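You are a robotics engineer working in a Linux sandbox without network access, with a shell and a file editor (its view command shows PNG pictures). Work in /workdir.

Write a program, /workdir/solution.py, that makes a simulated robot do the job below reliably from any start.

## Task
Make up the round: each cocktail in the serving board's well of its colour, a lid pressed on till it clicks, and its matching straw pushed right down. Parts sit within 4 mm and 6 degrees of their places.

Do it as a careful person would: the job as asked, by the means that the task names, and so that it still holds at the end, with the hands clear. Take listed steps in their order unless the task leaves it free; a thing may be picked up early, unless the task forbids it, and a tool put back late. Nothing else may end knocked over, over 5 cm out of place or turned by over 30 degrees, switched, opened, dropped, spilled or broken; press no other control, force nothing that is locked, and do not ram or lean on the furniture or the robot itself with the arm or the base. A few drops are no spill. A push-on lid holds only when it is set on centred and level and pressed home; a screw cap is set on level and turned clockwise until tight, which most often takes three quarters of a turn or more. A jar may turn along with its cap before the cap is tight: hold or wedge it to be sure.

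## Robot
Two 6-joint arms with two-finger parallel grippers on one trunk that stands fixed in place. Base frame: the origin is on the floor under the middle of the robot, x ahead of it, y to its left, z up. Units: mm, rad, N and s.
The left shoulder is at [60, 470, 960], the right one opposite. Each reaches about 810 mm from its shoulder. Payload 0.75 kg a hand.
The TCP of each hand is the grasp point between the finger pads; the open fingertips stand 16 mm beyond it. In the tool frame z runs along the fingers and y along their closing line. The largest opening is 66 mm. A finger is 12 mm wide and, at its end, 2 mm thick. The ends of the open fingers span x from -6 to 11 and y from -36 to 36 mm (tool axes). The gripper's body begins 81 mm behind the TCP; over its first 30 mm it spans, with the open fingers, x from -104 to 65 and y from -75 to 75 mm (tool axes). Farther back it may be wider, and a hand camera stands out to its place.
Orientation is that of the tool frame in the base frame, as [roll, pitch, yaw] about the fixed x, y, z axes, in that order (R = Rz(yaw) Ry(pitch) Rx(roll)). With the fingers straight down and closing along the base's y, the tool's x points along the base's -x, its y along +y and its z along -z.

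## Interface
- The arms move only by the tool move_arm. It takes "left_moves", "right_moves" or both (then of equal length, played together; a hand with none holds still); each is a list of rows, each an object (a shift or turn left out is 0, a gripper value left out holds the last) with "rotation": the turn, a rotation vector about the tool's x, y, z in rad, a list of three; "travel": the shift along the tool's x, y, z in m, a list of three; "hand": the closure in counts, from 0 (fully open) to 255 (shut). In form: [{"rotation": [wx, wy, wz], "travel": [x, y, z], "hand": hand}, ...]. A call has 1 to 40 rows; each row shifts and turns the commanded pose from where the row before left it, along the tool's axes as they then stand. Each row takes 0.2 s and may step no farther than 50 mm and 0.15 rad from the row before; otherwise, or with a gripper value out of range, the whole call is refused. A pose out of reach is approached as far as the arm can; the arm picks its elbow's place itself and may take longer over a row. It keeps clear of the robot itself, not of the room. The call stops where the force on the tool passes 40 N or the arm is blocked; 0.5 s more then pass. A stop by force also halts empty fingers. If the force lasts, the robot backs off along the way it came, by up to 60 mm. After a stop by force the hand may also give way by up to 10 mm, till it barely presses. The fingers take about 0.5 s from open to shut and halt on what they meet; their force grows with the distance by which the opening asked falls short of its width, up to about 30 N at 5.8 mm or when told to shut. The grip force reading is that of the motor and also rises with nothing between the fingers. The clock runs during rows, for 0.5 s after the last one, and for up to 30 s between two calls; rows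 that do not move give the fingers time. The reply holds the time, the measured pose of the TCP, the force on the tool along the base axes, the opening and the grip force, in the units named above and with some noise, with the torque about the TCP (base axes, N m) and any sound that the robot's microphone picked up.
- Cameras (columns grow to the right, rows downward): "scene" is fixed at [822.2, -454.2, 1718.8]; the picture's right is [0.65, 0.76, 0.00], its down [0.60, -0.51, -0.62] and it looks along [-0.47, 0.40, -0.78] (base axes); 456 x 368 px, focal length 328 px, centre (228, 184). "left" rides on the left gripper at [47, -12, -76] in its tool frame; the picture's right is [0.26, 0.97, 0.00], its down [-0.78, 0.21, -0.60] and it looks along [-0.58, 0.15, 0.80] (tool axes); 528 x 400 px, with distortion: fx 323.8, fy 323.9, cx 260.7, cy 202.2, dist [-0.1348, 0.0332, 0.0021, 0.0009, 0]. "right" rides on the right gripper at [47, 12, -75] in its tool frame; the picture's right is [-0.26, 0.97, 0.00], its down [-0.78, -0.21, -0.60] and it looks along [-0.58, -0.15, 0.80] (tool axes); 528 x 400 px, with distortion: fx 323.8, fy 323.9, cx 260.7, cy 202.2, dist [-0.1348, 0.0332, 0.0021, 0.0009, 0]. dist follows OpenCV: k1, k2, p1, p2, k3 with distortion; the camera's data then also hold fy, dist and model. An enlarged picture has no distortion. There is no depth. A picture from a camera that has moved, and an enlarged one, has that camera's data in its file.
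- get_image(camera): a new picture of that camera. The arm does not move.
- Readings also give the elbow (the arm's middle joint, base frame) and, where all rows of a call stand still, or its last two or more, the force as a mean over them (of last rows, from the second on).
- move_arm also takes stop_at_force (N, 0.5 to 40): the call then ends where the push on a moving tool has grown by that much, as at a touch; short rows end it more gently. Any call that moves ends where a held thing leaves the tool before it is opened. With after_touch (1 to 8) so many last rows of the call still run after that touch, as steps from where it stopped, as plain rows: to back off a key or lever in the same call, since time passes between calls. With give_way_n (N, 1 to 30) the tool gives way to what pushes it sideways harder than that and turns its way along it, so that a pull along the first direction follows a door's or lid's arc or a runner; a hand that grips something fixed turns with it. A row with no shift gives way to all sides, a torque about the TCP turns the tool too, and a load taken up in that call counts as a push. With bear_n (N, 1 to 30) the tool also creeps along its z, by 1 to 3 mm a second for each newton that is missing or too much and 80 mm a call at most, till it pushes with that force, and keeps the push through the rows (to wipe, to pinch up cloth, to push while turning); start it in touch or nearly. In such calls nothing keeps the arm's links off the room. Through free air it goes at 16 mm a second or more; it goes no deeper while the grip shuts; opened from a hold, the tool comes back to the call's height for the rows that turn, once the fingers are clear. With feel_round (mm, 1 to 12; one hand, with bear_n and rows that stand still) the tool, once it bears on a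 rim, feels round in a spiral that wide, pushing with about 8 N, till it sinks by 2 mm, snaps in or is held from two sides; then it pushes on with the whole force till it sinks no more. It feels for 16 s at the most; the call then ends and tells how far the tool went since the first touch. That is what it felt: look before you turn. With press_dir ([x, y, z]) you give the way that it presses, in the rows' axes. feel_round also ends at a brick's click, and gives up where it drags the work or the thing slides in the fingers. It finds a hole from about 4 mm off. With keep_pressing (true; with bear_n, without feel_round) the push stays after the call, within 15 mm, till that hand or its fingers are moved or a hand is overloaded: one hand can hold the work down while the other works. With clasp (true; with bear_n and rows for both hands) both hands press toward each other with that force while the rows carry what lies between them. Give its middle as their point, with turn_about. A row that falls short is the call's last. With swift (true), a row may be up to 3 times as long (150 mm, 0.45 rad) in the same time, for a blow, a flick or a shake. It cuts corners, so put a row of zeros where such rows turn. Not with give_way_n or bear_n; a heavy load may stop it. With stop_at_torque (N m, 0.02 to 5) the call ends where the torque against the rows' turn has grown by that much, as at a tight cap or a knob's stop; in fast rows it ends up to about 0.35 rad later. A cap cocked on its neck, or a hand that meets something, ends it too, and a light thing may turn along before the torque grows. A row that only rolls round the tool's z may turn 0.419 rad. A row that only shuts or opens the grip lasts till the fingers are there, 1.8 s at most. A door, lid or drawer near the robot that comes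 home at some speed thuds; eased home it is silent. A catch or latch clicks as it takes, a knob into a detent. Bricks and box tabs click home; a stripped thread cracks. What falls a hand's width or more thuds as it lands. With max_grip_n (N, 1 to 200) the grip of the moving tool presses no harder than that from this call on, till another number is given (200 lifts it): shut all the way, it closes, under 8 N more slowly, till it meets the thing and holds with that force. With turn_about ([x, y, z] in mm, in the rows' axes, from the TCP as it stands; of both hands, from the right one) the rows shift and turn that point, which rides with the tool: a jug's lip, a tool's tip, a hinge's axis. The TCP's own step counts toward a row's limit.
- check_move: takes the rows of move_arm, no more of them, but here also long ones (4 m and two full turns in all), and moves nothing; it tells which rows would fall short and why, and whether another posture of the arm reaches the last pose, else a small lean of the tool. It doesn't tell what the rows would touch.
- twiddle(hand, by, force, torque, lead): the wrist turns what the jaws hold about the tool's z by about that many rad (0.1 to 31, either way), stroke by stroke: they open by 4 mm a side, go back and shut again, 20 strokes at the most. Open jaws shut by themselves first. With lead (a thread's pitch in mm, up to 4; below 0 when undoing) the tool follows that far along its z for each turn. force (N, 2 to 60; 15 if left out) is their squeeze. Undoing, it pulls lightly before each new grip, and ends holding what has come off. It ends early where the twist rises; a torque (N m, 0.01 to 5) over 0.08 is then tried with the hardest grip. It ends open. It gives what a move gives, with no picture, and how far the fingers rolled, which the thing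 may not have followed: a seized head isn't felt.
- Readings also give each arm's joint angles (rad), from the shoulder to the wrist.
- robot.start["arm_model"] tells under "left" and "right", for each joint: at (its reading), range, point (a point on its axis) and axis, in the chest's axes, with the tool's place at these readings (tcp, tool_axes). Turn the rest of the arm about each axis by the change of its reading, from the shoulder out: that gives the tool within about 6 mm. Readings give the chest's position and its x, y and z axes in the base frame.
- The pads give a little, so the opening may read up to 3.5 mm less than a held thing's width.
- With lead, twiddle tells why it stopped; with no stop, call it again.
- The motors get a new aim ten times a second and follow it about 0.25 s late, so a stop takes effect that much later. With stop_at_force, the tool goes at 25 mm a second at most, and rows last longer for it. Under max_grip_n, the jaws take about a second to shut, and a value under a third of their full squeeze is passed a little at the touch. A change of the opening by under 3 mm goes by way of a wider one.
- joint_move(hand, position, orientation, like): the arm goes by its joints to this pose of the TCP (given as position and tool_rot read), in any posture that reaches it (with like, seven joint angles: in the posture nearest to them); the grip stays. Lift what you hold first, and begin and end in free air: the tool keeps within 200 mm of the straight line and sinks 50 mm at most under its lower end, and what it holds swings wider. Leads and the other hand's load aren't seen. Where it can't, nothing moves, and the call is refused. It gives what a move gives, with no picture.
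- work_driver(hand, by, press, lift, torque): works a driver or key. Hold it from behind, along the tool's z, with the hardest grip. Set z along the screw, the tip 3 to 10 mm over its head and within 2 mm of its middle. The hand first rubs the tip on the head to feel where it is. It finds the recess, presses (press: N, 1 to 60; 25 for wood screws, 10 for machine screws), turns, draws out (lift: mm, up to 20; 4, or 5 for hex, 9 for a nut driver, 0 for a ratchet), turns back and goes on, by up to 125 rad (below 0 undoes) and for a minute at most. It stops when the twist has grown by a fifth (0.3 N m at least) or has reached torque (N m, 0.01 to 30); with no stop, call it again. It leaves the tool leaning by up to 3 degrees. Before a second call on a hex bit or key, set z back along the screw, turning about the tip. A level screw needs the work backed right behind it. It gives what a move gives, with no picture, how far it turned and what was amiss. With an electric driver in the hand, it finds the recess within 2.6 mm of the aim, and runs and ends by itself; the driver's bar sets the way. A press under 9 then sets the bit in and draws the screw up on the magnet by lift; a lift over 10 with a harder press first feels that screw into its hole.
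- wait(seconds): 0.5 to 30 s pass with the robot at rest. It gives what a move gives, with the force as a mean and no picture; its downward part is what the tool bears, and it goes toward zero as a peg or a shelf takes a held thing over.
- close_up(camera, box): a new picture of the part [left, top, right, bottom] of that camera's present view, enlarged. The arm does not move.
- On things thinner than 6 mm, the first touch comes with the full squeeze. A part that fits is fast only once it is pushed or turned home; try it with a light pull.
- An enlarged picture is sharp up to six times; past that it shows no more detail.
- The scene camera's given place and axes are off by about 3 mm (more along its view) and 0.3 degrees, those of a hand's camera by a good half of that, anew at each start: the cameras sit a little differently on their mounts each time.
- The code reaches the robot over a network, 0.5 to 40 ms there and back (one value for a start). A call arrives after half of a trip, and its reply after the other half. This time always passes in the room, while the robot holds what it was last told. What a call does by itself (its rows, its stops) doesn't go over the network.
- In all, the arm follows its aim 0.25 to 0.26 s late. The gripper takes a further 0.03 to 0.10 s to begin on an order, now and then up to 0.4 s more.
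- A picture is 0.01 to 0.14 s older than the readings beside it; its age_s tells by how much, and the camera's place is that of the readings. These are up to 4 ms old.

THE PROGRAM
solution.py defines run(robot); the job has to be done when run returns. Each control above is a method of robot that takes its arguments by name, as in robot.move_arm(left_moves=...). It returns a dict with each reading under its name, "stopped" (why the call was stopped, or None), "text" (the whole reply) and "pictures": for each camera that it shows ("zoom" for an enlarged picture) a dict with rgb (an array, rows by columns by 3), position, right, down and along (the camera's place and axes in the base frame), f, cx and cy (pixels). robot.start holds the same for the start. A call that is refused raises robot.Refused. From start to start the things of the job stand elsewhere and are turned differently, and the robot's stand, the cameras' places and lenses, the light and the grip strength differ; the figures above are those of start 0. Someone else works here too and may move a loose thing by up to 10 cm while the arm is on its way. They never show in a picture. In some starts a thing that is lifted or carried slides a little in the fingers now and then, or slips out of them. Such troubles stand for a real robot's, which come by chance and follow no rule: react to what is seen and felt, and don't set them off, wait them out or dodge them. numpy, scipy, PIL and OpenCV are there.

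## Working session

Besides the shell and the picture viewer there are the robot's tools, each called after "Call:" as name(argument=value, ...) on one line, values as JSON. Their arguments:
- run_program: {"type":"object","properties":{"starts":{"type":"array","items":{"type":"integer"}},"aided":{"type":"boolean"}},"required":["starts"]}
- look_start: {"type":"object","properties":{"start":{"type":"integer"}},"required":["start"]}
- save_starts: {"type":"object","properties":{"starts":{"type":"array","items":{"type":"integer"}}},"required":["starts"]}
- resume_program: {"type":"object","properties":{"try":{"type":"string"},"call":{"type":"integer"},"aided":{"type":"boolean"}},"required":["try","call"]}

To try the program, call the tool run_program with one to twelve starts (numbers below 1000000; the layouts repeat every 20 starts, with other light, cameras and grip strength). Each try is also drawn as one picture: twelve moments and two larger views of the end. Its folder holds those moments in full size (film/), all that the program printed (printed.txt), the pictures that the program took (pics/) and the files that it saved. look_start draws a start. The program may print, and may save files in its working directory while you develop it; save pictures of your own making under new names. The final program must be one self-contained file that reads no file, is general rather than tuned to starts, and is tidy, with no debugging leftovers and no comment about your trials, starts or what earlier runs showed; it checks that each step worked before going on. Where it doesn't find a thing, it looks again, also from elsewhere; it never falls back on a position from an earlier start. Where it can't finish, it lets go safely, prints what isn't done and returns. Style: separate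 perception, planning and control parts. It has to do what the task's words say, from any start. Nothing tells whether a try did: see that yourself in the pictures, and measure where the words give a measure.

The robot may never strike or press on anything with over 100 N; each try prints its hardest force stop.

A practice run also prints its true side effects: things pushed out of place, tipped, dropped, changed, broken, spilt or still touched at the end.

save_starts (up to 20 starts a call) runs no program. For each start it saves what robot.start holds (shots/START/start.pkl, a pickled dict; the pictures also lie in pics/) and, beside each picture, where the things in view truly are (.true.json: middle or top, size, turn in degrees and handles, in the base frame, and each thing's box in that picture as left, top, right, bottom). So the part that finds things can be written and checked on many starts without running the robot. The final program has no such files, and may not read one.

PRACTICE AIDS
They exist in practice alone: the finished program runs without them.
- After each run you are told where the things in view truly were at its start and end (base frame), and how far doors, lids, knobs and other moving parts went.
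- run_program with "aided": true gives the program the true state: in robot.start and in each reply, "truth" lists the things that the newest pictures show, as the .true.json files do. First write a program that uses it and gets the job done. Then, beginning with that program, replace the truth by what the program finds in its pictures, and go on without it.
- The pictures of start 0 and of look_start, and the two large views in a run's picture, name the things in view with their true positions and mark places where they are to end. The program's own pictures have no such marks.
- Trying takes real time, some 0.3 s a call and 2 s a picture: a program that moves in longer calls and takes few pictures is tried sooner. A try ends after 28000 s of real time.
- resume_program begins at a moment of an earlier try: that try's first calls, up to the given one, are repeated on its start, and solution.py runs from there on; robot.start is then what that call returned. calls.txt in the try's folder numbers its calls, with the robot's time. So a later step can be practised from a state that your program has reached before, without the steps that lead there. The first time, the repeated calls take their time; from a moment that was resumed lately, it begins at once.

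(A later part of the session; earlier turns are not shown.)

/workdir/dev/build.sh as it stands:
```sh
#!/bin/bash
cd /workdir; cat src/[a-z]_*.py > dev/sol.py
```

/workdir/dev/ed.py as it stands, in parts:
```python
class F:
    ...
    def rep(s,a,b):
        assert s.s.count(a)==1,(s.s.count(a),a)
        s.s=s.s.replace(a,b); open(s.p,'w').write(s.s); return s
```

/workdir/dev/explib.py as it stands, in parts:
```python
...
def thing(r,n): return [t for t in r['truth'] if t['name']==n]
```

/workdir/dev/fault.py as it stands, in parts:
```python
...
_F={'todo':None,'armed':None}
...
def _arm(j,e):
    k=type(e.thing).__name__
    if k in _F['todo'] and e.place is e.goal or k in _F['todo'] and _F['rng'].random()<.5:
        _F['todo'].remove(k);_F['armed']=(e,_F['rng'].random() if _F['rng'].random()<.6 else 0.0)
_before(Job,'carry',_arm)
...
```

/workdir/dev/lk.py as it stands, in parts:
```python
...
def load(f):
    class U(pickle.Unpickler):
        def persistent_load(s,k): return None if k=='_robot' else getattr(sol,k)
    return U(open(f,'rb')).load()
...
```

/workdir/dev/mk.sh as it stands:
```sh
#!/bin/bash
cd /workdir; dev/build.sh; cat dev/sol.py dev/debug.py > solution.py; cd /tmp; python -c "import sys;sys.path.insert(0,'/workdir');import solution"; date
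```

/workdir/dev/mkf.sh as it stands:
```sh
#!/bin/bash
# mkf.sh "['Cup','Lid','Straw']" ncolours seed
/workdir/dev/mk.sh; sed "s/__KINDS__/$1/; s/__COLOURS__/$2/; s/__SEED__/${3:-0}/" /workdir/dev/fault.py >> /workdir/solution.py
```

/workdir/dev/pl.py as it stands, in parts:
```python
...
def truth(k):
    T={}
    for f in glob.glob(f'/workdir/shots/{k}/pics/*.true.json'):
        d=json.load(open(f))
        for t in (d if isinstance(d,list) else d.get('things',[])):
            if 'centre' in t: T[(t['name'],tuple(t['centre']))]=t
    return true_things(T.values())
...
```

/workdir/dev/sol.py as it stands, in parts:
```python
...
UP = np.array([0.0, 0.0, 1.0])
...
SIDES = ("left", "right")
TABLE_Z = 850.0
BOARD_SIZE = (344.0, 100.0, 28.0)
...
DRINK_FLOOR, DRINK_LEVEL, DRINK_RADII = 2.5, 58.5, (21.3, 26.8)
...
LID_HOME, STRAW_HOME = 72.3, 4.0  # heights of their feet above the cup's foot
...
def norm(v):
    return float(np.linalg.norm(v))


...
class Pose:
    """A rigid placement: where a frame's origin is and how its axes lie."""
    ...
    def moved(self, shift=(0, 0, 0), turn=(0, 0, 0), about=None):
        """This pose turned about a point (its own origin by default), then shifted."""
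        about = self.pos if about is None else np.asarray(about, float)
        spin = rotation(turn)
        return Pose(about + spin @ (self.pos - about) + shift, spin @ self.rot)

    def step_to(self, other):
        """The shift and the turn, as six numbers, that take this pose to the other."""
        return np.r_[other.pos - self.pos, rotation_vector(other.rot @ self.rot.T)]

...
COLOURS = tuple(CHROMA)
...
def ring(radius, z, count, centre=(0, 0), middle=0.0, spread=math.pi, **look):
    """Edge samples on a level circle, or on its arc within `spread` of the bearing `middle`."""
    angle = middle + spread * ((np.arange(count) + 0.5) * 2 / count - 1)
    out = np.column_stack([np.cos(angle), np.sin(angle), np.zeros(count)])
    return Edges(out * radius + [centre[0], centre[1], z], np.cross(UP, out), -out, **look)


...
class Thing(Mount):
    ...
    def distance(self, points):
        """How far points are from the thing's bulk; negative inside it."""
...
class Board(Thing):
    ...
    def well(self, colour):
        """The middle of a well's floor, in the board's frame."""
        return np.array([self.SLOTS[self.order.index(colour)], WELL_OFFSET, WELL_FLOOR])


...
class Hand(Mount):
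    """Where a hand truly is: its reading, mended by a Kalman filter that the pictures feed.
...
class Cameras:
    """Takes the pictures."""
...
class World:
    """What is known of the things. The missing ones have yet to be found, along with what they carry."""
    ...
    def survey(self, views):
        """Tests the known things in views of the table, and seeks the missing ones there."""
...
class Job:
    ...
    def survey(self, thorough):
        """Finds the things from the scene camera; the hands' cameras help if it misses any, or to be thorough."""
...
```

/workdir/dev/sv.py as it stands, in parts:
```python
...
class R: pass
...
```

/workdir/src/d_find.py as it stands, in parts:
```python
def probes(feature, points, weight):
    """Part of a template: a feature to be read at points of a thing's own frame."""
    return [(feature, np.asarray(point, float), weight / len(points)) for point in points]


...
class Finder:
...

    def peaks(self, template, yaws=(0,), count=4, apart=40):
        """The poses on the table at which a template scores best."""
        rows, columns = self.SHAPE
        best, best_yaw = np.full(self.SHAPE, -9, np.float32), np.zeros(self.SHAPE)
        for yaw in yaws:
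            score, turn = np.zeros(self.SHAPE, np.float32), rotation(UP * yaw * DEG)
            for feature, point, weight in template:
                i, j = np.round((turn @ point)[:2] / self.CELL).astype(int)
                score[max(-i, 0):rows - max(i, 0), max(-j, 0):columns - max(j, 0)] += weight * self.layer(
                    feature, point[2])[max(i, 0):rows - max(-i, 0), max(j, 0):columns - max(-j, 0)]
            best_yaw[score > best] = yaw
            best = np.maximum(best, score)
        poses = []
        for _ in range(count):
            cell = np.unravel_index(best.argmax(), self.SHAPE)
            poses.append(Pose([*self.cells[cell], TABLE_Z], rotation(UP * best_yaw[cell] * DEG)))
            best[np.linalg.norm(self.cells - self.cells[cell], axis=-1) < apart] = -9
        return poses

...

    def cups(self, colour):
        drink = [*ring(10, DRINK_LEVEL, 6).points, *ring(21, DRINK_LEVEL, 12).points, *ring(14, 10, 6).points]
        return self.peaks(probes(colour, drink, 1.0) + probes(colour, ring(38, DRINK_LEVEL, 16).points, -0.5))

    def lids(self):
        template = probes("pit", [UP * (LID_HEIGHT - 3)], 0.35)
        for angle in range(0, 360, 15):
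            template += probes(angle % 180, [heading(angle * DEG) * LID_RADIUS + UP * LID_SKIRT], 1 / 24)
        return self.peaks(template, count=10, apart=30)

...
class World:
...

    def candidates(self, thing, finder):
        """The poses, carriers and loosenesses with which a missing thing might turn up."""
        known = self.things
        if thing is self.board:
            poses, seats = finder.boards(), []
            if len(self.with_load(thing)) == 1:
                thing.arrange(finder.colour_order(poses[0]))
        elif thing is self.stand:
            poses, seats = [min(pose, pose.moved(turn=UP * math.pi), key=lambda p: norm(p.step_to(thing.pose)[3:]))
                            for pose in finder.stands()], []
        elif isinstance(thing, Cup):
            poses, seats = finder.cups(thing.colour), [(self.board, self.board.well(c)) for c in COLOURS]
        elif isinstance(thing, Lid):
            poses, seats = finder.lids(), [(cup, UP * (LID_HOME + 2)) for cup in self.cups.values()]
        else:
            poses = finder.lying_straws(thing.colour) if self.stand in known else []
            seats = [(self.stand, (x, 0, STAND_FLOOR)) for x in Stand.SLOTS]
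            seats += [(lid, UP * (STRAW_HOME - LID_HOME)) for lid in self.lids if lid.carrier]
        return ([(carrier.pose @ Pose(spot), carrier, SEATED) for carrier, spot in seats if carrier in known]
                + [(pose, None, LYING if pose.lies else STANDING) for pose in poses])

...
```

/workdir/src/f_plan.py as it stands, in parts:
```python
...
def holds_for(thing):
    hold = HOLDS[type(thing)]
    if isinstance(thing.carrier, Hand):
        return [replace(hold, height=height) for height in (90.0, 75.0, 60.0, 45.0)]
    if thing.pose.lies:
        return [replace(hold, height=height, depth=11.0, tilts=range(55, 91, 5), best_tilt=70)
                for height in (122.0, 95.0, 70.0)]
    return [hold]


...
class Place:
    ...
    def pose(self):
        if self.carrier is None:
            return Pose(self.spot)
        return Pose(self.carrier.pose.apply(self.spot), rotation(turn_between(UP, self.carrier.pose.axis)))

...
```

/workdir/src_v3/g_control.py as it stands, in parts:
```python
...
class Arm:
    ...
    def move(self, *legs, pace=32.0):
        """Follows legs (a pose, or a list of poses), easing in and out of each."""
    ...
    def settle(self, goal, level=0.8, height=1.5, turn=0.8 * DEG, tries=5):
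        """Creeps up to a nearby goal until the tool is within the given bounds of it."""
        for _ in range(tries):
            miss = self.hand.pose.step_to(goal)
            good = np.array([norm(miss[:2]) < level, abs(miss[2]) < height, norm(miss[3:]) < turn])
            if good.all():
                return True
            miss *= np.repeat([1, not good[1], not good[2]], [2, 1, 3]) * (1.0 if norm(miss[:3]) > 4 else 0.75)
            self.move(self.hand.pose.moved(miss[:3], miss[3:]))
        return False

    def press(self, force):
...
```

View /workdir/runs/021_start17/f096.jpg

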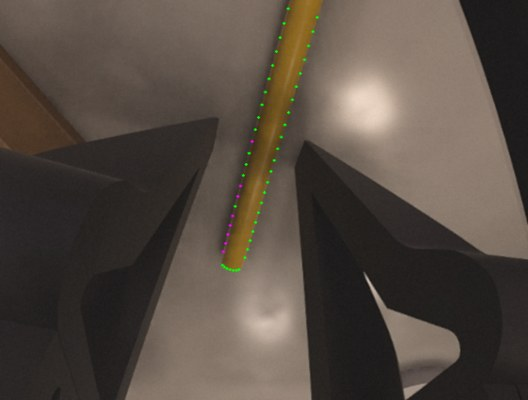

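```bash
cd /workdir; sed -n 224,250p runs/021_start17/log.txt | cut -c1-250; grep -nE " 53[0-9]\.| 54[0-9]\." runs/021_start17/calls.txt | cut -c1-420
```

```text
 515.7  survey f94 missing ['lid', 'teal cup'] 0.81 0.00 1.00 0.00 0.00 0.00 0.00 0.00 0.00 0.00 0.00 0.00
 520.7    TEXT ['stops so far: 1, the hardest at 40 N']
 525.6    TEXT ['stops so far: 1, the hardest at 40 N']
 525.6 PICK left yellow straw cost 7.8 tilt 9 az 42 h 95.0 to lid [390.1 -47.8 859.8] True
 526.8    TEXT ['stops so far: 1, the hardest at 40 N']
 534.3    TEXT ['stops so far: 1, the hardest at 40 N']
 534.3  look f95 ok yellow straw [264.9  54.  852.9] ln89.7 T[-3.9  2.   1.1]/90 m1.00/50
 535.6    TEXT ['stops so far: 1, the hardest at 40 N']
 536.5    TEXT ['stops so far: 1, the hardest at 40 N']
 538.3    TEXT ['stops so far: 1, the hardest at 40 N']
 538.3  look f96 ok yellow straw [265.1  54.1 852.8] ln89.8 T[-4.1  1.9  1.2]/90 m0.86/51
 539.4    TEXT ['stops so far: 1, the hardest at 40 N']
 540.4    TEXT ['stops so far: 1, the hardest at 40 N']
 541.3    TEXT ['stops so far: 1, the hardest at 40 N']
 542.3    TEXT ['stops so far: 1, the hardest at 40 N']
 543.2    TEXT ['stops so far: 1, the hardest at 40 N']
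 544.0    TEXT ['stops so far: 2, the hardest at 48 N', 'stopped in row 1 (left hand): the force on the tool passed its limit at 48 N (the readings are from after the stop); the commanded pose is now the measured one']
 544.0 TROUBLE the left arm was stopped: stopped in row 1 (left hand): the force on the tool passed its limit at 48 N (the readings are from after the stop); the commanded pose is now the measured one
 545.4    TEXT ['stops so far: 2, the hardest at 48 N']
 546.5    TEXT ['stops so far: 2, the hardest at 48 N']
 548.3    TEXT ['stops so far: 2, the hardest at 48 N']
 549.4    TEXT ['stops so far: 2, the hardest at 48 N']
 549.4 REGROUP []
 556.9    TEXT ['stops so far: 2, the hardest at 48 N']
 558.2    TEXT ['stops so far: 2, the hardest at 48 N']
 561.8    TEXT ['stops so far: 2, the hardest at 48 N']
 561.8   seek teal cup [ 411.3 -218.3  990. ] ln0.2 T[ -1.3   1.3 -73. ]/0 on None MISSING
245:245 534.3 s move_arm
246:246 534.3 s get_image
247:247 535.6 s move_arm
248:248 536.5 s move_arm
249:249 538.3 s move_arm
250:250 538.3 s get_image
251:251 539.4 s move_arm
252:252 540.4 s move_arm
253:253 541.3 s move_arm
254:254 542.3 s move_arm
255:255 543.2 s move_arm
256:256 544.0 s move_arm
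257:257 545.4 s move_arm
258:258 546.5 s move_arm
259:259 548.3 s move_arm
260:260 549.4 s move_arm
```

```bash
cd /workdir/dev; cat ed.py; python - <<'E'
from ed import F
f=F('src/f_plan.py')
f.rep("height=height, depth=11.0,","height=height, depth=14.5,")
f=F('src/g_control.py')
f.rep('''        """Creeps up to a nearby goal until the tool is within the given bounds of it."""
        for _ in range(tries):
            miss = self.hand.pose.step_to(goal)
            good = np.array([norm(miss[:2]) < level, abs(miss[2]) < height, norm(miss[3:]) < turn])
            if good.all():
                return True
            miss *= np.repeat([1, not good[1], not good[2]], [2, 1, 3]) * (1.0 if norm(miss[:3]) > 4 else 0.75)
            self.move(self.hand.pose.moved(miss[:3], miss[3:]))
        return False
''','''        """Creeps up to a nearby goal until the tool is within the given bounds of it, or rests on something."""
        held_up = 0.0
        for _ in range(tries):
            miss = self.hand.pose.step_to(goal)
            good = np.array([norm(miss[:2]) < level, abs(miss[2]) < height, norm(miss[3:]) < turn])
            if good.all() or held_up > 7:
                return
            miss *= np.repeat([1, not good[1], not good[2]], [2, 1, 3]) * (1.0 if norm(miss[:3]) > 4 else 0.75)
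            aim = self.hand.pose.moved(miss[:3], miss[3:])
            self.move(aim)
            held_up = max(held_up + self.hand.pose.pos[2] - aim.pos[2], 0) * (miss[2] < 0)
''')
f=F('src/d_find.py')
f.rep('''    def peaks(self, template, yaws=(0,), count=4, apart=40):
        """The poses on the table at which a template scores best."""''','''    def peaks(self, template, yaws=(0,), count=4, apart=40, level=0.0):
        """The poses, at a level over the table, at which a template scores best."""''')
f.rep("feature, point[2])[max(i, 0)","feature, level + point[2])[max(i, 0)")
f.rep("Pose([*self.cells[cell], TABLE_Z], rotation","Pose([*self.cells[cell], TABLE_Z + level], rotation")
f.rep('''    def cups(self, colour):''','''    def cups(self, colour, level):''')
f.rep('''        return self.peaks(probes(colour, drink, 1.0) + probes(colour, ring(38, DRINK_LEVEL, 16).points, -0.5))''',
'''        template = probes(colour, drink, 1.0) + probes(colour, ring(38, DRINK_LEVEL, 16).points, -0.5)
        return self.peaks(template, level=level)''')
f.rep("    def lids(self):","    def lids(self, level):")
f.rep("return self.peaks(template, count=10, apart=30)","return self.peaks(template, count=10, apart=30, level=level)")
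f.rep('''            poses, seats = finder.cups(thing.colour), [(self.board, self.board.well(c)) for c in COLOURS]''',
'''            poses = finder.cups(thing.colour, 0) + self.on_board(finder.cups(thing.colour, BOARD_SIZE[2]))
            seats = [(self.board, self.board.well(colour)) for colour in COLOURS]''')
f.rep('''            poses, seats = finder.lids(), [(cup, UP * (LID_HOME + 2)) for cup in self.cups.values()]''',
'''            poses = finder.lids(0) + self.on_board(finder.lids(BOARD_SIZE[2]))
            seats = [(cup, UP * (LID_HOME + 2)) for cup in self.cups.values()]''')
f.rep('''    def candidates(self, thing, finder):''','''    def on_board(self, poses):
        return [pose for pose in poses if self.board.distance([pose.pos - 5 * UP])[0] < 0]

    def candidates(self, thing, finder):''')
E
cat sv.py; grep -n "settle" ../src/*.py
```

```text
class F:
    def __init__(s,n): s.p='/workdir/'+n; s.s=open(s.p).read()
    def rep(s,a,b):
        assert s.s.count(a)==1,(s.s.count(a),a)
        s.s=s.s.replace(a,b); open(s.p,'w').write(s.s); return s
from pl import *
class R: pass
def report(W,T):
    o=[]
    for t in W.all:
        c=[u for u in T if type(u) is type(t) and u.colour==t.colour]
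        if t not in W.things:o.append(f'NO {t}'+('' if c else '(unseen)'));continue
        if c:
            d=min(norm(u.pose.pos-t.pose.pos) for u in c)
            if d>12:o.append(f'BAD {t} {d:.0f}')
    return o
if __name__=='__main__':
  for k in map(int,sys.argv[1:]):
    r=R();r.start=pickle.load(open(f'../shots/{k}/start.pkl','rb'));T=truth(k);t0=time.time()
    hands={s:Hand(r.start,s) for s in SIDES};C=Cameras(r,hands);W=World(C);v=C.whole['scene']
    W.survey([v]);print(k,report(W,T),W.board.order[0],f'{time.time()-t0:.0f}s')
../src/g_control.py:85:    def settle(self, goal, level=0.8, height=1.5, turn=0.8 * DEG, tries=5):
../src/h_job.py:137:            arm.settle(backed_off(thing.pose @ grasp, distance), level, height, 1.5 * DEG)
../src/h_job.py:184:                arm.settle(errand.tool_over(place.entry + 2), 1.5, 3.0, 1.2 * DEG)
../src/h_job.py:306:        arm.settle(tool.moved(UP * LIFT))
../src/h_job.py:308:        arm.settle(tool, 2.0, 1.5, tries=2)
```

```bash
cd /workdir/dev; python - <<'E'
from ed import F
f=F('src/g_control.py')
f.rep(" - aim.pos[2], 0) * (miss[2] < 0)"," - aim.pos[2], 0)")
f=F('dev/fault.py')
f.rep("_F['rng'].random() if _F['rng'].random()<.6 else 0.0","_F['rng'].uniform(.15,.7) if k=='Straw' else _F['rng'].random() if _F['rng'].random()<.6 else 0.0")
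E
./build.sh; (python sv.py 0 1 2 3 4 5 6 7 8 9 > /tmp/a.txt 2>&1 &  python sv.py 10 11 12 13 14 15 16 17 18 19 > /tmp/b.txt 2>&1; wait); cat /tmp/a.txt /tmp/b.txt; ./mkf.sh "['Straw']" 1 5
```

```text
0 ['NO purple straw', 'NO teal straw'] teal 8s
1 [] teal 7s
2 [] teal 8s
3 ['BAD purple cup 15', 'BAD red cup 17', 'BAD yellow cup 17', 'BAD teal cup 15', 'BAD lid 13'] teal 7s
4 ['BAD purple cup 15', 'BAD red cup 15', 'BAD yellow cup 26', 'BAD teal cup 14'] teal 6s
5 ['NO stand', 'NO purple straw', 'NO red straw', 'NO yellow straw', 'NO teal straw'] teal 5s
6 ['BAD stand 15', 'BAD purple cup 12', 'BAD yellow cup 12', 'BAD lid 13', 'BAD lid 14', 'NO lid', 'BAD purple straw 14', 'BAD red straw 14', 'BAD yellow straw 14', 'NO teal straw'] teal 8s
7 ['NO purple straw'] teal 6s
8 [] teal 7s
9 [] teal 7s
10 ['NO stand', 'NO purple straw', 'NO red straw', 'NO yellow straw', 'NO teal straw'] teal 6s
11 [] teal 7s
12 ['NO purple straw', 'NO yellow straw', 'NO teal straw'] teal 7s
13 ['BAD purple cup 12', 'BAD red cup 13', 'BAD yellow cup 14'] teal 8s
14 ['NO yellow cup'] teal 6s
15 ['NO lid', 'NO purple straw'] teal 7s
16 ['NO purple straw', 'BAD red straw 13', 'BAD teal straw 12'] teal 8s
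17 ['NO stand', 'NO purple cup', 'NO purple straw', 'NO red straw', 'NO yellow straw', 'NO teal straw'] teal 5s
18 ['BAD yellow cup 13'] teal 7s
19 ['NO purple cup', 'NO yellow cup'] teal 7s
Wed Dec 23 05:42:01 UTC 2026
```

```bash
cd /workdir/dev; cat pl.py | head -30; python - <<'E'
from sv import *
for k in (3,4,13):
    r=R();r.start=pickle.load(open(f'../shots/{k}/start.pkl','rb'));T=truth(k)
    hands={s:Hand(r.start,s) for s in SIDES};C=Cameras(r,hands);W=World(C);v=C.whole['scene']
    W.survey([v])
    for t in W.cups.values():
        u=[u for u in T if type(u) is type(t) and u.colour==t.colour][0]
        print(k,t,t.pose.pos.round(),(u.pose.pos-t.pose.pos).round(),t.carrier)
E
```

```text
from util import *
import time,glob
def truth(k):
    T={}
    for f in glob.glob(f'/workdir/shots/{k}/pics/*.true.json'):
        d=json.load(open(f))
        for t in (d if isinstance(d,list) else d.get('things',[])):
            if 'centre' in t: T[(t['name'],tuple(t['centre']))]=t
    return true_things(T.values())
if __name__=='__main__':
  for k in range(20):
    st=pickle.load(open(f'../shots/{k}/start.pkl','rb'));T=truth(k);t0=time.time()
    hands={s:Hand(st,s) for s in SIDES};P=Planner(T,hands,np.array(st['pictures']['scene']['position']))
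    B=[t for t in T if isinstance(t,Board)][0];o=f'{k} '
    f=lambda c,tool:'--' if tool is None else f'{c:.0f}@{180-tool.lean/DEG:.0f}'
    cups={t.colour:t for t in T if isinstance(t,Cup)}
    for c in B.order:
        o+=f(*P.grip(hands['right'],cups[c],Pose(B.well(c)),HOLDS[Cup]))+' ';cups[c].pose=Pose(B.well(c))
    o+='| lids ';lids=[t for t in T if isinstance(t,Lid)]
    for c in B.order[::-1]:
        pl=Pose(B.well(c)+UP*71);r=[P.grip(hands['left'],l,pl,HOLDS[Lid]) for l in lids];i=int(np.argmin([x[0] for x in r]));o+=f(*r[i])+' ';lids.pop(i).pose=pl
    o+='| straws ';S={t.colour:t for t in T if isinstance(t,Straw)}
    for c in B.order[::-1]:
        if c not in S:continue
        pl=Pose(B.well(c)+UP*2);o+=f(*P.grip(hands['left'],S[c],pl,HOLDS[Straw]))+' ';S[c].pose=pl
    print(o,*[P.post(hands[s],np.array([47,0,-76]),B).pos.round() for s in SIDES],f'{time.time()-t0:.0f}s')
3 purple cup [ 327. -233.  850.] [ 5. 14. -0.] None
3 red cup [ 448. -444.  850.] [ 3. 17. -0.] None
3 yellow cup [ 360. -340.  850.] [ 3. 16. -0.] None
3 teal cup [ 449. -233.  850.] [ 4. 14. -0.] None
4 purple cup [ 364. -322.  850.] [ 3. 15. -0.] None
4 red cup [ 506. -399.  850.] [ 2. 15. -0.] None
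4 yellow cup [ 381. -434.  850.] [ 8. 25.  0.] None
4 teal cup [ 460. -295.  850.] [ 3. 14.  0.] None
13 purple cup [ 273. -286.  850.] [ 6. 10. -0.] None
13 red cup [ 422. -496.  850.] [ 5. 12. -0.] None
13 yellow cup [ 276. -387.  850.] [ 7. 12.  0.] None
13 teal cup [ 409. -307.  850.] [ 6. 10. -0.] None
```

Call:
run_program(starts=[17,2,9,5,12,7], aided=true)

```text
start 17: the program ran to its end; ended at 338 s after 175 calls; force stops 0; side effects: none; picture: runs/022_start17/film.png
truly, at the start (base frame, mm): serving board middle [375.0, -90.0, 864.0], turned -90.0 degrees; teal cocktail middle [417.0, -369.0, 889.0], turned -127.0 degrees; teal straw middle [391.0, 324.0, 926.0], turned -89.0 degrees; yellow cocktail middle [302.0, -563.0, 889.0], turned -107.0 degrees; yellow straw middle [323.0, 322.0, 926.0], turned -89.0 degrees; red cocktail middle [411.0, -469.0, 889.0], turned -133.0 degrees; red straw middle [425.0, 324.0, 926.0], turned -89.0 degrees; purple cocktail middle [301.0, -340.0, 889.0], turned -54.0 degrees; purple straw middle [357.0, 323.0, 926.0], turned -89.0 degrees; cup lid middle [310.0, 145.0, 862.0], turned -108.0 degrees; cup lid middle [295.0, 241.0, 862.0], turned -85.0 degrees; cup lid middle [444.0, 152.0, 862.0], turned 116.0 degrees; cup lid middle [401.0, 246.0, 862.0], turned -90.0 degrees; straw stand middle [374.0, 323.0, 870.0], turned 1.0 degrees; plastic cup middle [515.0, -110.0, 887.0], turned 30.0 degrees; jigger middle [540.0, 120.0, 894.0], turned -90.0 degrees
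truly, at the end (base frame, mm): serving board middle [375.0, -90.0, 864.0], turned -90.0 degrees; teal cocktail middle [417.0, -369.0, 889.0], turned -127.0 degrees; teal straw middle [391.0, 324.0, 926.0], turned -89.0 degrees; yellow cocktail middle [386.0, -48.0, 895.0], turned -35.0 degrees; yellow straw middle [331.0, 282.0, 920.0], turned -94.0 degrees; red cocktail middle [411.0, -469.0, 889.0], turned -133.0 degrees; red straw middle [425.0, 324.0, 926.0], turned -89.0 degrees; purple cocktail middle [301.0, -340.0, 889.0], turned -54.0 degrees; purple straw middle [357.0, 323.0, 926.0], turned -89.0 degrees; cup lid middle [310.0, 145.0, 862.0], turned -108.0 degrees; cup lid middle [295.0, 241.0, 862.0], turned -85.0 degrees; cup lid middle [386.0, -48.0, 940.0], turned 97.0 degrees; cup lid middle [401.0, 246.0, 862.0], turned -90.0 degrees; tall glass middle [380.0, 570.0, 925.0], turned -90.0 degrees; straw stand middle [374.0, 323.0, 870.0], turned 1.0 degrees; shaker lid middle [580.0, 450.0, 1004.0], turned -90.0 degrees
Trouble: the left arm was stopped: the held thing left the tool
Trouble: the yellow straw is not where it was
Trouble: the yellow straw is not where it was
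Not done: the yellow straw is not pushed down

start 2: the program ran to its end; ended at 215 s after 132 calls; force stops 0; side effects: none; picture: runs/022_start2/film.png
truly, at the start (base frame, mm): serving board middle [382.0, 56.0, 864.0], turned -89.0 degrees; teal cocktail middle [409.0, -196.0, 889.0], turned -120.0 degrees; teal straw middle [354.0, 523.0, 926.0], turned -74.0 degrees; yellow cocktail middle [317.0, -272.0, 889.0], turned 101.0 degrees; yellow straw middle [289.0, 505.0, 926.0], turned -74.0 degrees; red cocktail middle [385.0, -413.0, 889.0], turned 114.0 degrees; red straw middle [387.0, 532.0, 926.0], turned -74.0 degrees; purple cocktail middle [277.0, -173.0, 889.0], turned 34.0 degrees; purple straw middle [322.0, 514.0, 926.0], turned -74.0 degrees; cup lid middle [284.0, 291.0, 862.0], turned 66.0 degrees; cup lid middle [277.0, 414.0, 862.0], turned -94.0 degrees; cup lid middle [419.0, 281.0, 862.0], turned -90.0 degrees; cup lid middle [422.0, 420.0, 862.0], turned 98.0 degrees; coaster middle [530.0, -370.0, 853.0], turned -90.0 degrees; plastic cup middle [525.0, -230.0, 887.0], turned 110.0 degrees; straw stand middle [338.0, 518.0, 870.0], turned 16.0 degrees
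truly, at the end (base frame, mm): serving board middle [382.0, 56.0, 864.0], turned -89.0 degrees; teal cocktail middle [409.0, -196.0, 889.0], turned -120.0 degrees; teal straw middle [354.0, 523.0, 926.0], turned -74.0 degrees; yellow cocktail middle [392.0, 99.0, 895.0], turned 95.0 degrees; yellow straw middle [242.0, 478.0, 854.0], turned 75.0 degrees; red cocktail middle [385.0, -413.0, 889.0], turned 114.0 degrees; red straw middle [387.0, 532.0, 926.0], turned -74.0 degrees; purple cocktail middle [277.0, -173.0, 889.0], turned 34.0 degrees; purple straw middle [322.0, 514.0, 926.0], turned -74.0 degrees; cup lid middle [392.0, 99.0, 940.0], turned 57.0 degrees; cup lid middle [277.0, 414.0, 862.0], turned -94.0 degrees; cup lid middle [419.0, 281.0, 862.0], turned -90.0 degrees; cup lid middle [422.0, 420.0, 862.0], turned 98.0 degrees; straw stand middle [338.0, 518.0, 870.0], turned 16.0 degrees; tall glass middle [380.0, 720.0, 925.0], turned -90.0 degrees; sponge middle [540.0, 430.0, 866.0]
Trouble: the left arm was stopped: the held thing left the tool
Not done: the yellow straw is not pushed down

start 9: the program ran to its end; ended at 228 s after 150 calls; force stops 0; side effects: none; picture: runs/022_start9/film.png
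truly, at the start (base frame, mm): serving board middle [441.0, 26.0, 864.0], turned -90.0 degrees; teal cocktail middle [463.0, -244.0, 889.0], turned -12.0 degrees; teal straw middle [430.0, 440.0, 926.0], turned -77.0 degrees; yellow cocktail middle [368.0, -389.0, 889.0], turned -8.0 degrees; yellow straw middle [363.0, 425.0, 926.0], turned -77.0 degrees; red cocktail middle [462.0, -390.0, 889.0], turned -58.0 degrees; red straw middle [463.0, 448.0, 926.0], turned -77.0 degrees; purple cocktail middle [360.0, -283.0, 889.0], turned -103.0 degrees; purple straw middle [397.0, 433.0, 926.0], turned -77.0 degrees; cup lid middle [313.0, 24.0, 862.0], turned -100.0 degrees; cup lid middle [357.0, 346.0, 862.0], turned -90.0 degrees; cup lid middle [332.0, 210.0, 862.0], turned -75.0 degrees; cup lid middle [468.0, 344.0, 862.0], turned -94.0 degrees; straw stand middle [413.0, 437.0, 870.0], turned 13.0 degrees; jigger middle [590.0, 220.0, 894.0], turned -90.0 degrees; plastic cup middle [565.0, -10.0, 887.0], turned 30.0 degrees
truly, at the end (base frame, mm): serving board middle [441.0, 26.0, 864.0], turned -90.0 degrees; teal cocktail middle [463.0, -244.0, 889.0], turned -12.0 degrees; teal straw middle [429.0, 441.0, 926.0], turned -77.0 degrees; yellow cocktail middle [368.0, -389.0, 889.0], turned -8.0 degrees; yellow straw middle [363.0, 425.0, 926.0], turned -77.0 degrees; red cocktail middle [452.0, -19.0, 895.0], turned -10.0 degrees; red straw middle [453.0, -19.0, 930.0], turned 146.0 degrees; purple cocktail middle [360.0, -283.0, 889.0], turned -103.0 degrees; purple straw middle [396.0, 433.0, 926.0], turned -77.0 degrees; cup lid middle [452.0, -19.0, 940.0], turned -114.0 degrees; cup lid middle [357.0, 346.0, 862.0], turned -90.0 degrees; cup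 lid middle [332.0, 210.0, 862.0], turned -75.0 degrees; cup lid middle [468.0, 344.0, 862.0], turned -94.0 degrees; straw stand middle [412.0, 437.0, 870.0], turned 13.0 degrees; tall glass middle [430.0, 670.0, 925.0], turned -90.0 degrees; shaker lid middle [630.0, 550.0, 1004.0], turned -90.0 degrees
Trouble: the left arm was stopped: the held thing left the tool

start 5: the program ran to its end; ended at 339 s after 175 calls; force stops 0; side effects: none; picture: runs/022_start5/film.png
truly, at the start (base frame, mm): serving board middle [477.0, -46.0, 864.0], turned -90.0 degrees; teal cocktail middle [524.0, -276.0, 889.0], turned -93.0 degrees; teal straw middle [473.0, 435.0, 926.0], turned -86.0 degrees; yellow cocktail middle [430.0, -497.0, 889.0], turned 59.0 degrees; yellow straw middle [405.0, 431.0, 926.0], turned -86.0 degrees; red cocktail middle [520.0, -372.0, 889.0], turned -14.0 degrees; red straw middle [507.0, 438.0, 926.0], turned -86.0 degrees; purple cocktail middle [380.0, -305.0, 889.0], turned 33.0 degrees; purple straw middle [439.0, 433.0, 926.0], turned -86.0 degrees; cup lid middle [395.0, 200.0, 862.0], turned -106.0 degrees; cup lid middle [395.0, 339.0, 862.0], turned -73.0 degrees; cup lid middle [520.0, 183.0, 862.0], turned -74.0 degrees; cup lid middle [510.0, 311.0, 862.0], turned -27.0 degrees; coaster middle [630.0, -470.0, 853.0], turned -90.0 degrees; straw stand middle [456.0, 434.0, 870.0], turned 4.0 degrees; jigger middle [640.0, 170.0, 894.0], turned -90.0 degrees
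truly, at the end (base frame, mm): serving board middle [477.0, -46.0, 864.0], turned -90.0 degrees; teal cocktail middle [524.0, -276.0, 889.0], turned -93.0 degrees; teal straw middle [472.0, 436.0, 926.0], turned -86.0 degrees; yellow cocktail middle [430.0, -497.0, 889.0], turned 59.0 degrees; yellow straw middle [404.0, 431.0, 926.0], turned -86.0 degrees; red cocktail middle [488.0, -89.0, 895.0], turned 5.0 degrees; red straw middle [439.0, 111.0, 882.0], turned -174.0 degrees; purple cocktail middle [380.0, -305.0, 889.0], turned 33.0 degrees; purple straw middle [439.0, 433.0, 926.0], turned -86.0 degrees; cup lid middle [395.0, 200.0, 862.0], turned -106.0 degrees; cup lid middle [360.0, 285.0, 862.0], turned -72.0 degrees; cup lid middle [488.0, -89.0, 940.0], turned -65.0 degrees; cup lid middle [510.0, 311.0, 862.0], turned -27.0 degrees; straw stand middle [455.0, 434.0, 870.0], turned 4.0 degrees; tall glass middle [480.0, 620.0, 925.0], turned -90.0 degrees; tumbler middle [420.0, 760.0, 896.0], turned -90.0 degrees
Trouble: the lid is not where it was
Trouble: the right arm was stopped: the held thing left the tool
Not done: the red straw is not pushed down

start 12: the program ran to its end; ended at 374 s after 204 calls; force stops 0; side effects: none; picture: runs/022_start12/film.png
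truly, at the start (base frame, mm): serving board middle [473.0, 1.0, 864.0], turned -87.0 degrees; teal cocktail middle [523.0, -242.0, 889.0], turned -73.0 degrees; teal straw middle [497.0, 467.0, 926.0], turned -103.0 degrees; yellow cocktail middle [429.0, -463.0, 889.0], turned 162.0 degrees; yellow straw middle [431.0, 482.0, 926.0], turned -103.0 degrees; red cocktail middle [523.0, -356.0, 889.0], turned -1.0 degrees; red straw middle [530.0, 459.0, 926.0], turned -103.0 degrees; purple cocktail middle [397.0, -229.0, 889.0], turned 13.0 degrees; purple straw middle [464.0, 475.0, 926.0], turned -103.0 degrees; cup lid middle [376.0, 227.0, 862.0], turned -93.0 degrees; cup lid middle [382.0, 329.0, 862.0], turned -41.0 degrees; cup lid middle [542.0, 242.0, 862.0], turned 24.0 degrees; cup lid middle [513.0, 355.0, 862.0], turned -90.0 degrees; straw stand middle [481.0, 471.0, 870.0], turned -13.0 degrees; jigger middle [640.0, 220.0, 894.0], turned -90.0 degrees; sponge middle [640.0, 380.0, 866.0]
truly, at the end (base frame, mm): serving board middle [473.0, 2.0, 864.0], turned -87.0 degrees; teal cocktail middle [523.0, -242.0, 889.0], turned -73.0 degrees; teal straw middle [497.0, 467.0, 926.0], turned -103.0 degrees; yellow cocktail middle [429.0, -463.0, 889.0], turned 162.0 degrees; yellow straw middle [431.0, 482.0, 926.0], turned -103.0 degrees; red cocktail middle [523.0, -356.0, 889.0], turned -1.0 degrees; red straw middle [530.0, 459.0, 926.0], turned -103.0 degrees; purple cocktail middle [489.0, -127.0, 895.0], turned 17.0 degrees; purple straw middle [454.0, 203.0, 873.0], turned -169.0 degrees; cup lid middle [489.0, -127.0, 940.0], turned -129.0 degrees; cup lid middle [382.0, 329.0, 862.0], turned -41.0 degrees; cup lid middle [542.0,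 242.0, 862.0], turned 24.0 degrees; cup lid middle [513.0, 355.0, 862.0], turned -90.0 degrees; straw stand middle [481.0, 471.0, 870.0], turned -13.0 degrees; tall glass middle [480.0, 670.0, 925.0], turned -90.0 degrees
Trouble: the left arm was stopped: the held thing left the tool
Trouble: the purple straw is not where it was
Trouble: the purple straw is not where it was
Not done: the purple straw is not pushed down

start 7: the program ran to its end; ended at 230 s after 148 calls; force stops 0; side effects: none; picture: runs/022_start7/film.png
truly, at the start (base frame, mm): serving board middle [394.0, 11.0, 864.0], turned -90.0 degrees; teal cocktail middle [515.0, -176.0, 889.0], turned -81.0 degrees; teal straw middle [419.0, 442.0, 926.0], turned -121.0 degrees; yellow cocktail middle [340.0, -393.0, 889.0], turned 129.0 degrees; yellow straw middle [360.0, 477.0, 926.0], turned -121.0 degrees; red cocktail middle [453.0, -311.0, 889.0], turned 14.0 degrees; red straw middle [448.0, 425.0, 926.0], turned -121.0 degrees; purple cocktail middle [349.0, -217.0, 889.0], turned 56.0 degrees; purple straw middle [390.0, 460.0, 926.0], turned -121.0 degrees; cup lid middle [408.0, 242.0, 862.0], turned -101.0 degrees; cup lid middle [362.0, 341.0, 862.0], turned -93.0 degrees; cup lid middle [510.0, 250.0, 862.0], turned 85.0 degrees; cup lid middle [451.0, 346.0, 862.0], turned -90.0 degrees; plastic cup middle [565.0, -10.0, 887.0], turned 30.0 degrees; straw stand middle [404.0, 451.0, 870.0], turned -31.0 degrees; plastic cup middle [620.0, 70.0, 887.0], turned -10.0 degrees
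truly, at the end (base frame, mm): serving board middle [393.0, 11.0, 864.0], turned -90.0 degrees; teal cocktail middle [515.0, -176.0, 889.0], turned -81.0 degrees; teal straw middle [417.0, 442.0, 926.0], turned -122.0 degrees; yellow cocktail middle [340.0, -393.0, 889.0], turned 129.0 degrees; yellow straw middle [359.0, 478.0, 926.0], turned -122.0 degrees; red cocktail middle [404.0, -32.0, 895.0], turned 44.0 degrees; red straw middle [404.0, -32.0, 930.0], turned 160.0 degrees; purple cocktail middle [349.0, -217.0, 889.0], turned 56.0 degrees; purple straw middle [388.0, 460.0, 926.0], turned -122.0 degrees; cup lid middle [408.0, 242.0, 862.0], turned -101.0 degrees; cup lid middle [362.0, 341.0, 862.0], turned -93.0 degrees; cup lid middle [404.0, -32.0, 940.0], turned 52.0 degrees; cup lid middle [451.0, 346.0, 862.0], turned -90.0 degrees; straw stand middle [403.0, 451.0, 870.0], turned -32.0 degrees; tall glass middle [430.0, 670.0, 925.0], turned -90.0 degrees; shaker lid middle [630.0, 550.0, 1004.0], turned -90.0 degrees
Trouble: the left arm was stopped: the held thing left the tool
```

```bash
cd /workdir; dev/mk.sh; df -h /workdir | tail -1; du -sh runs
```

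```text
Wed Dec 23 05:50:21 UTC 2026
/dev/vda        252G  4.2G   77G   6% /
2.8G	runs
```

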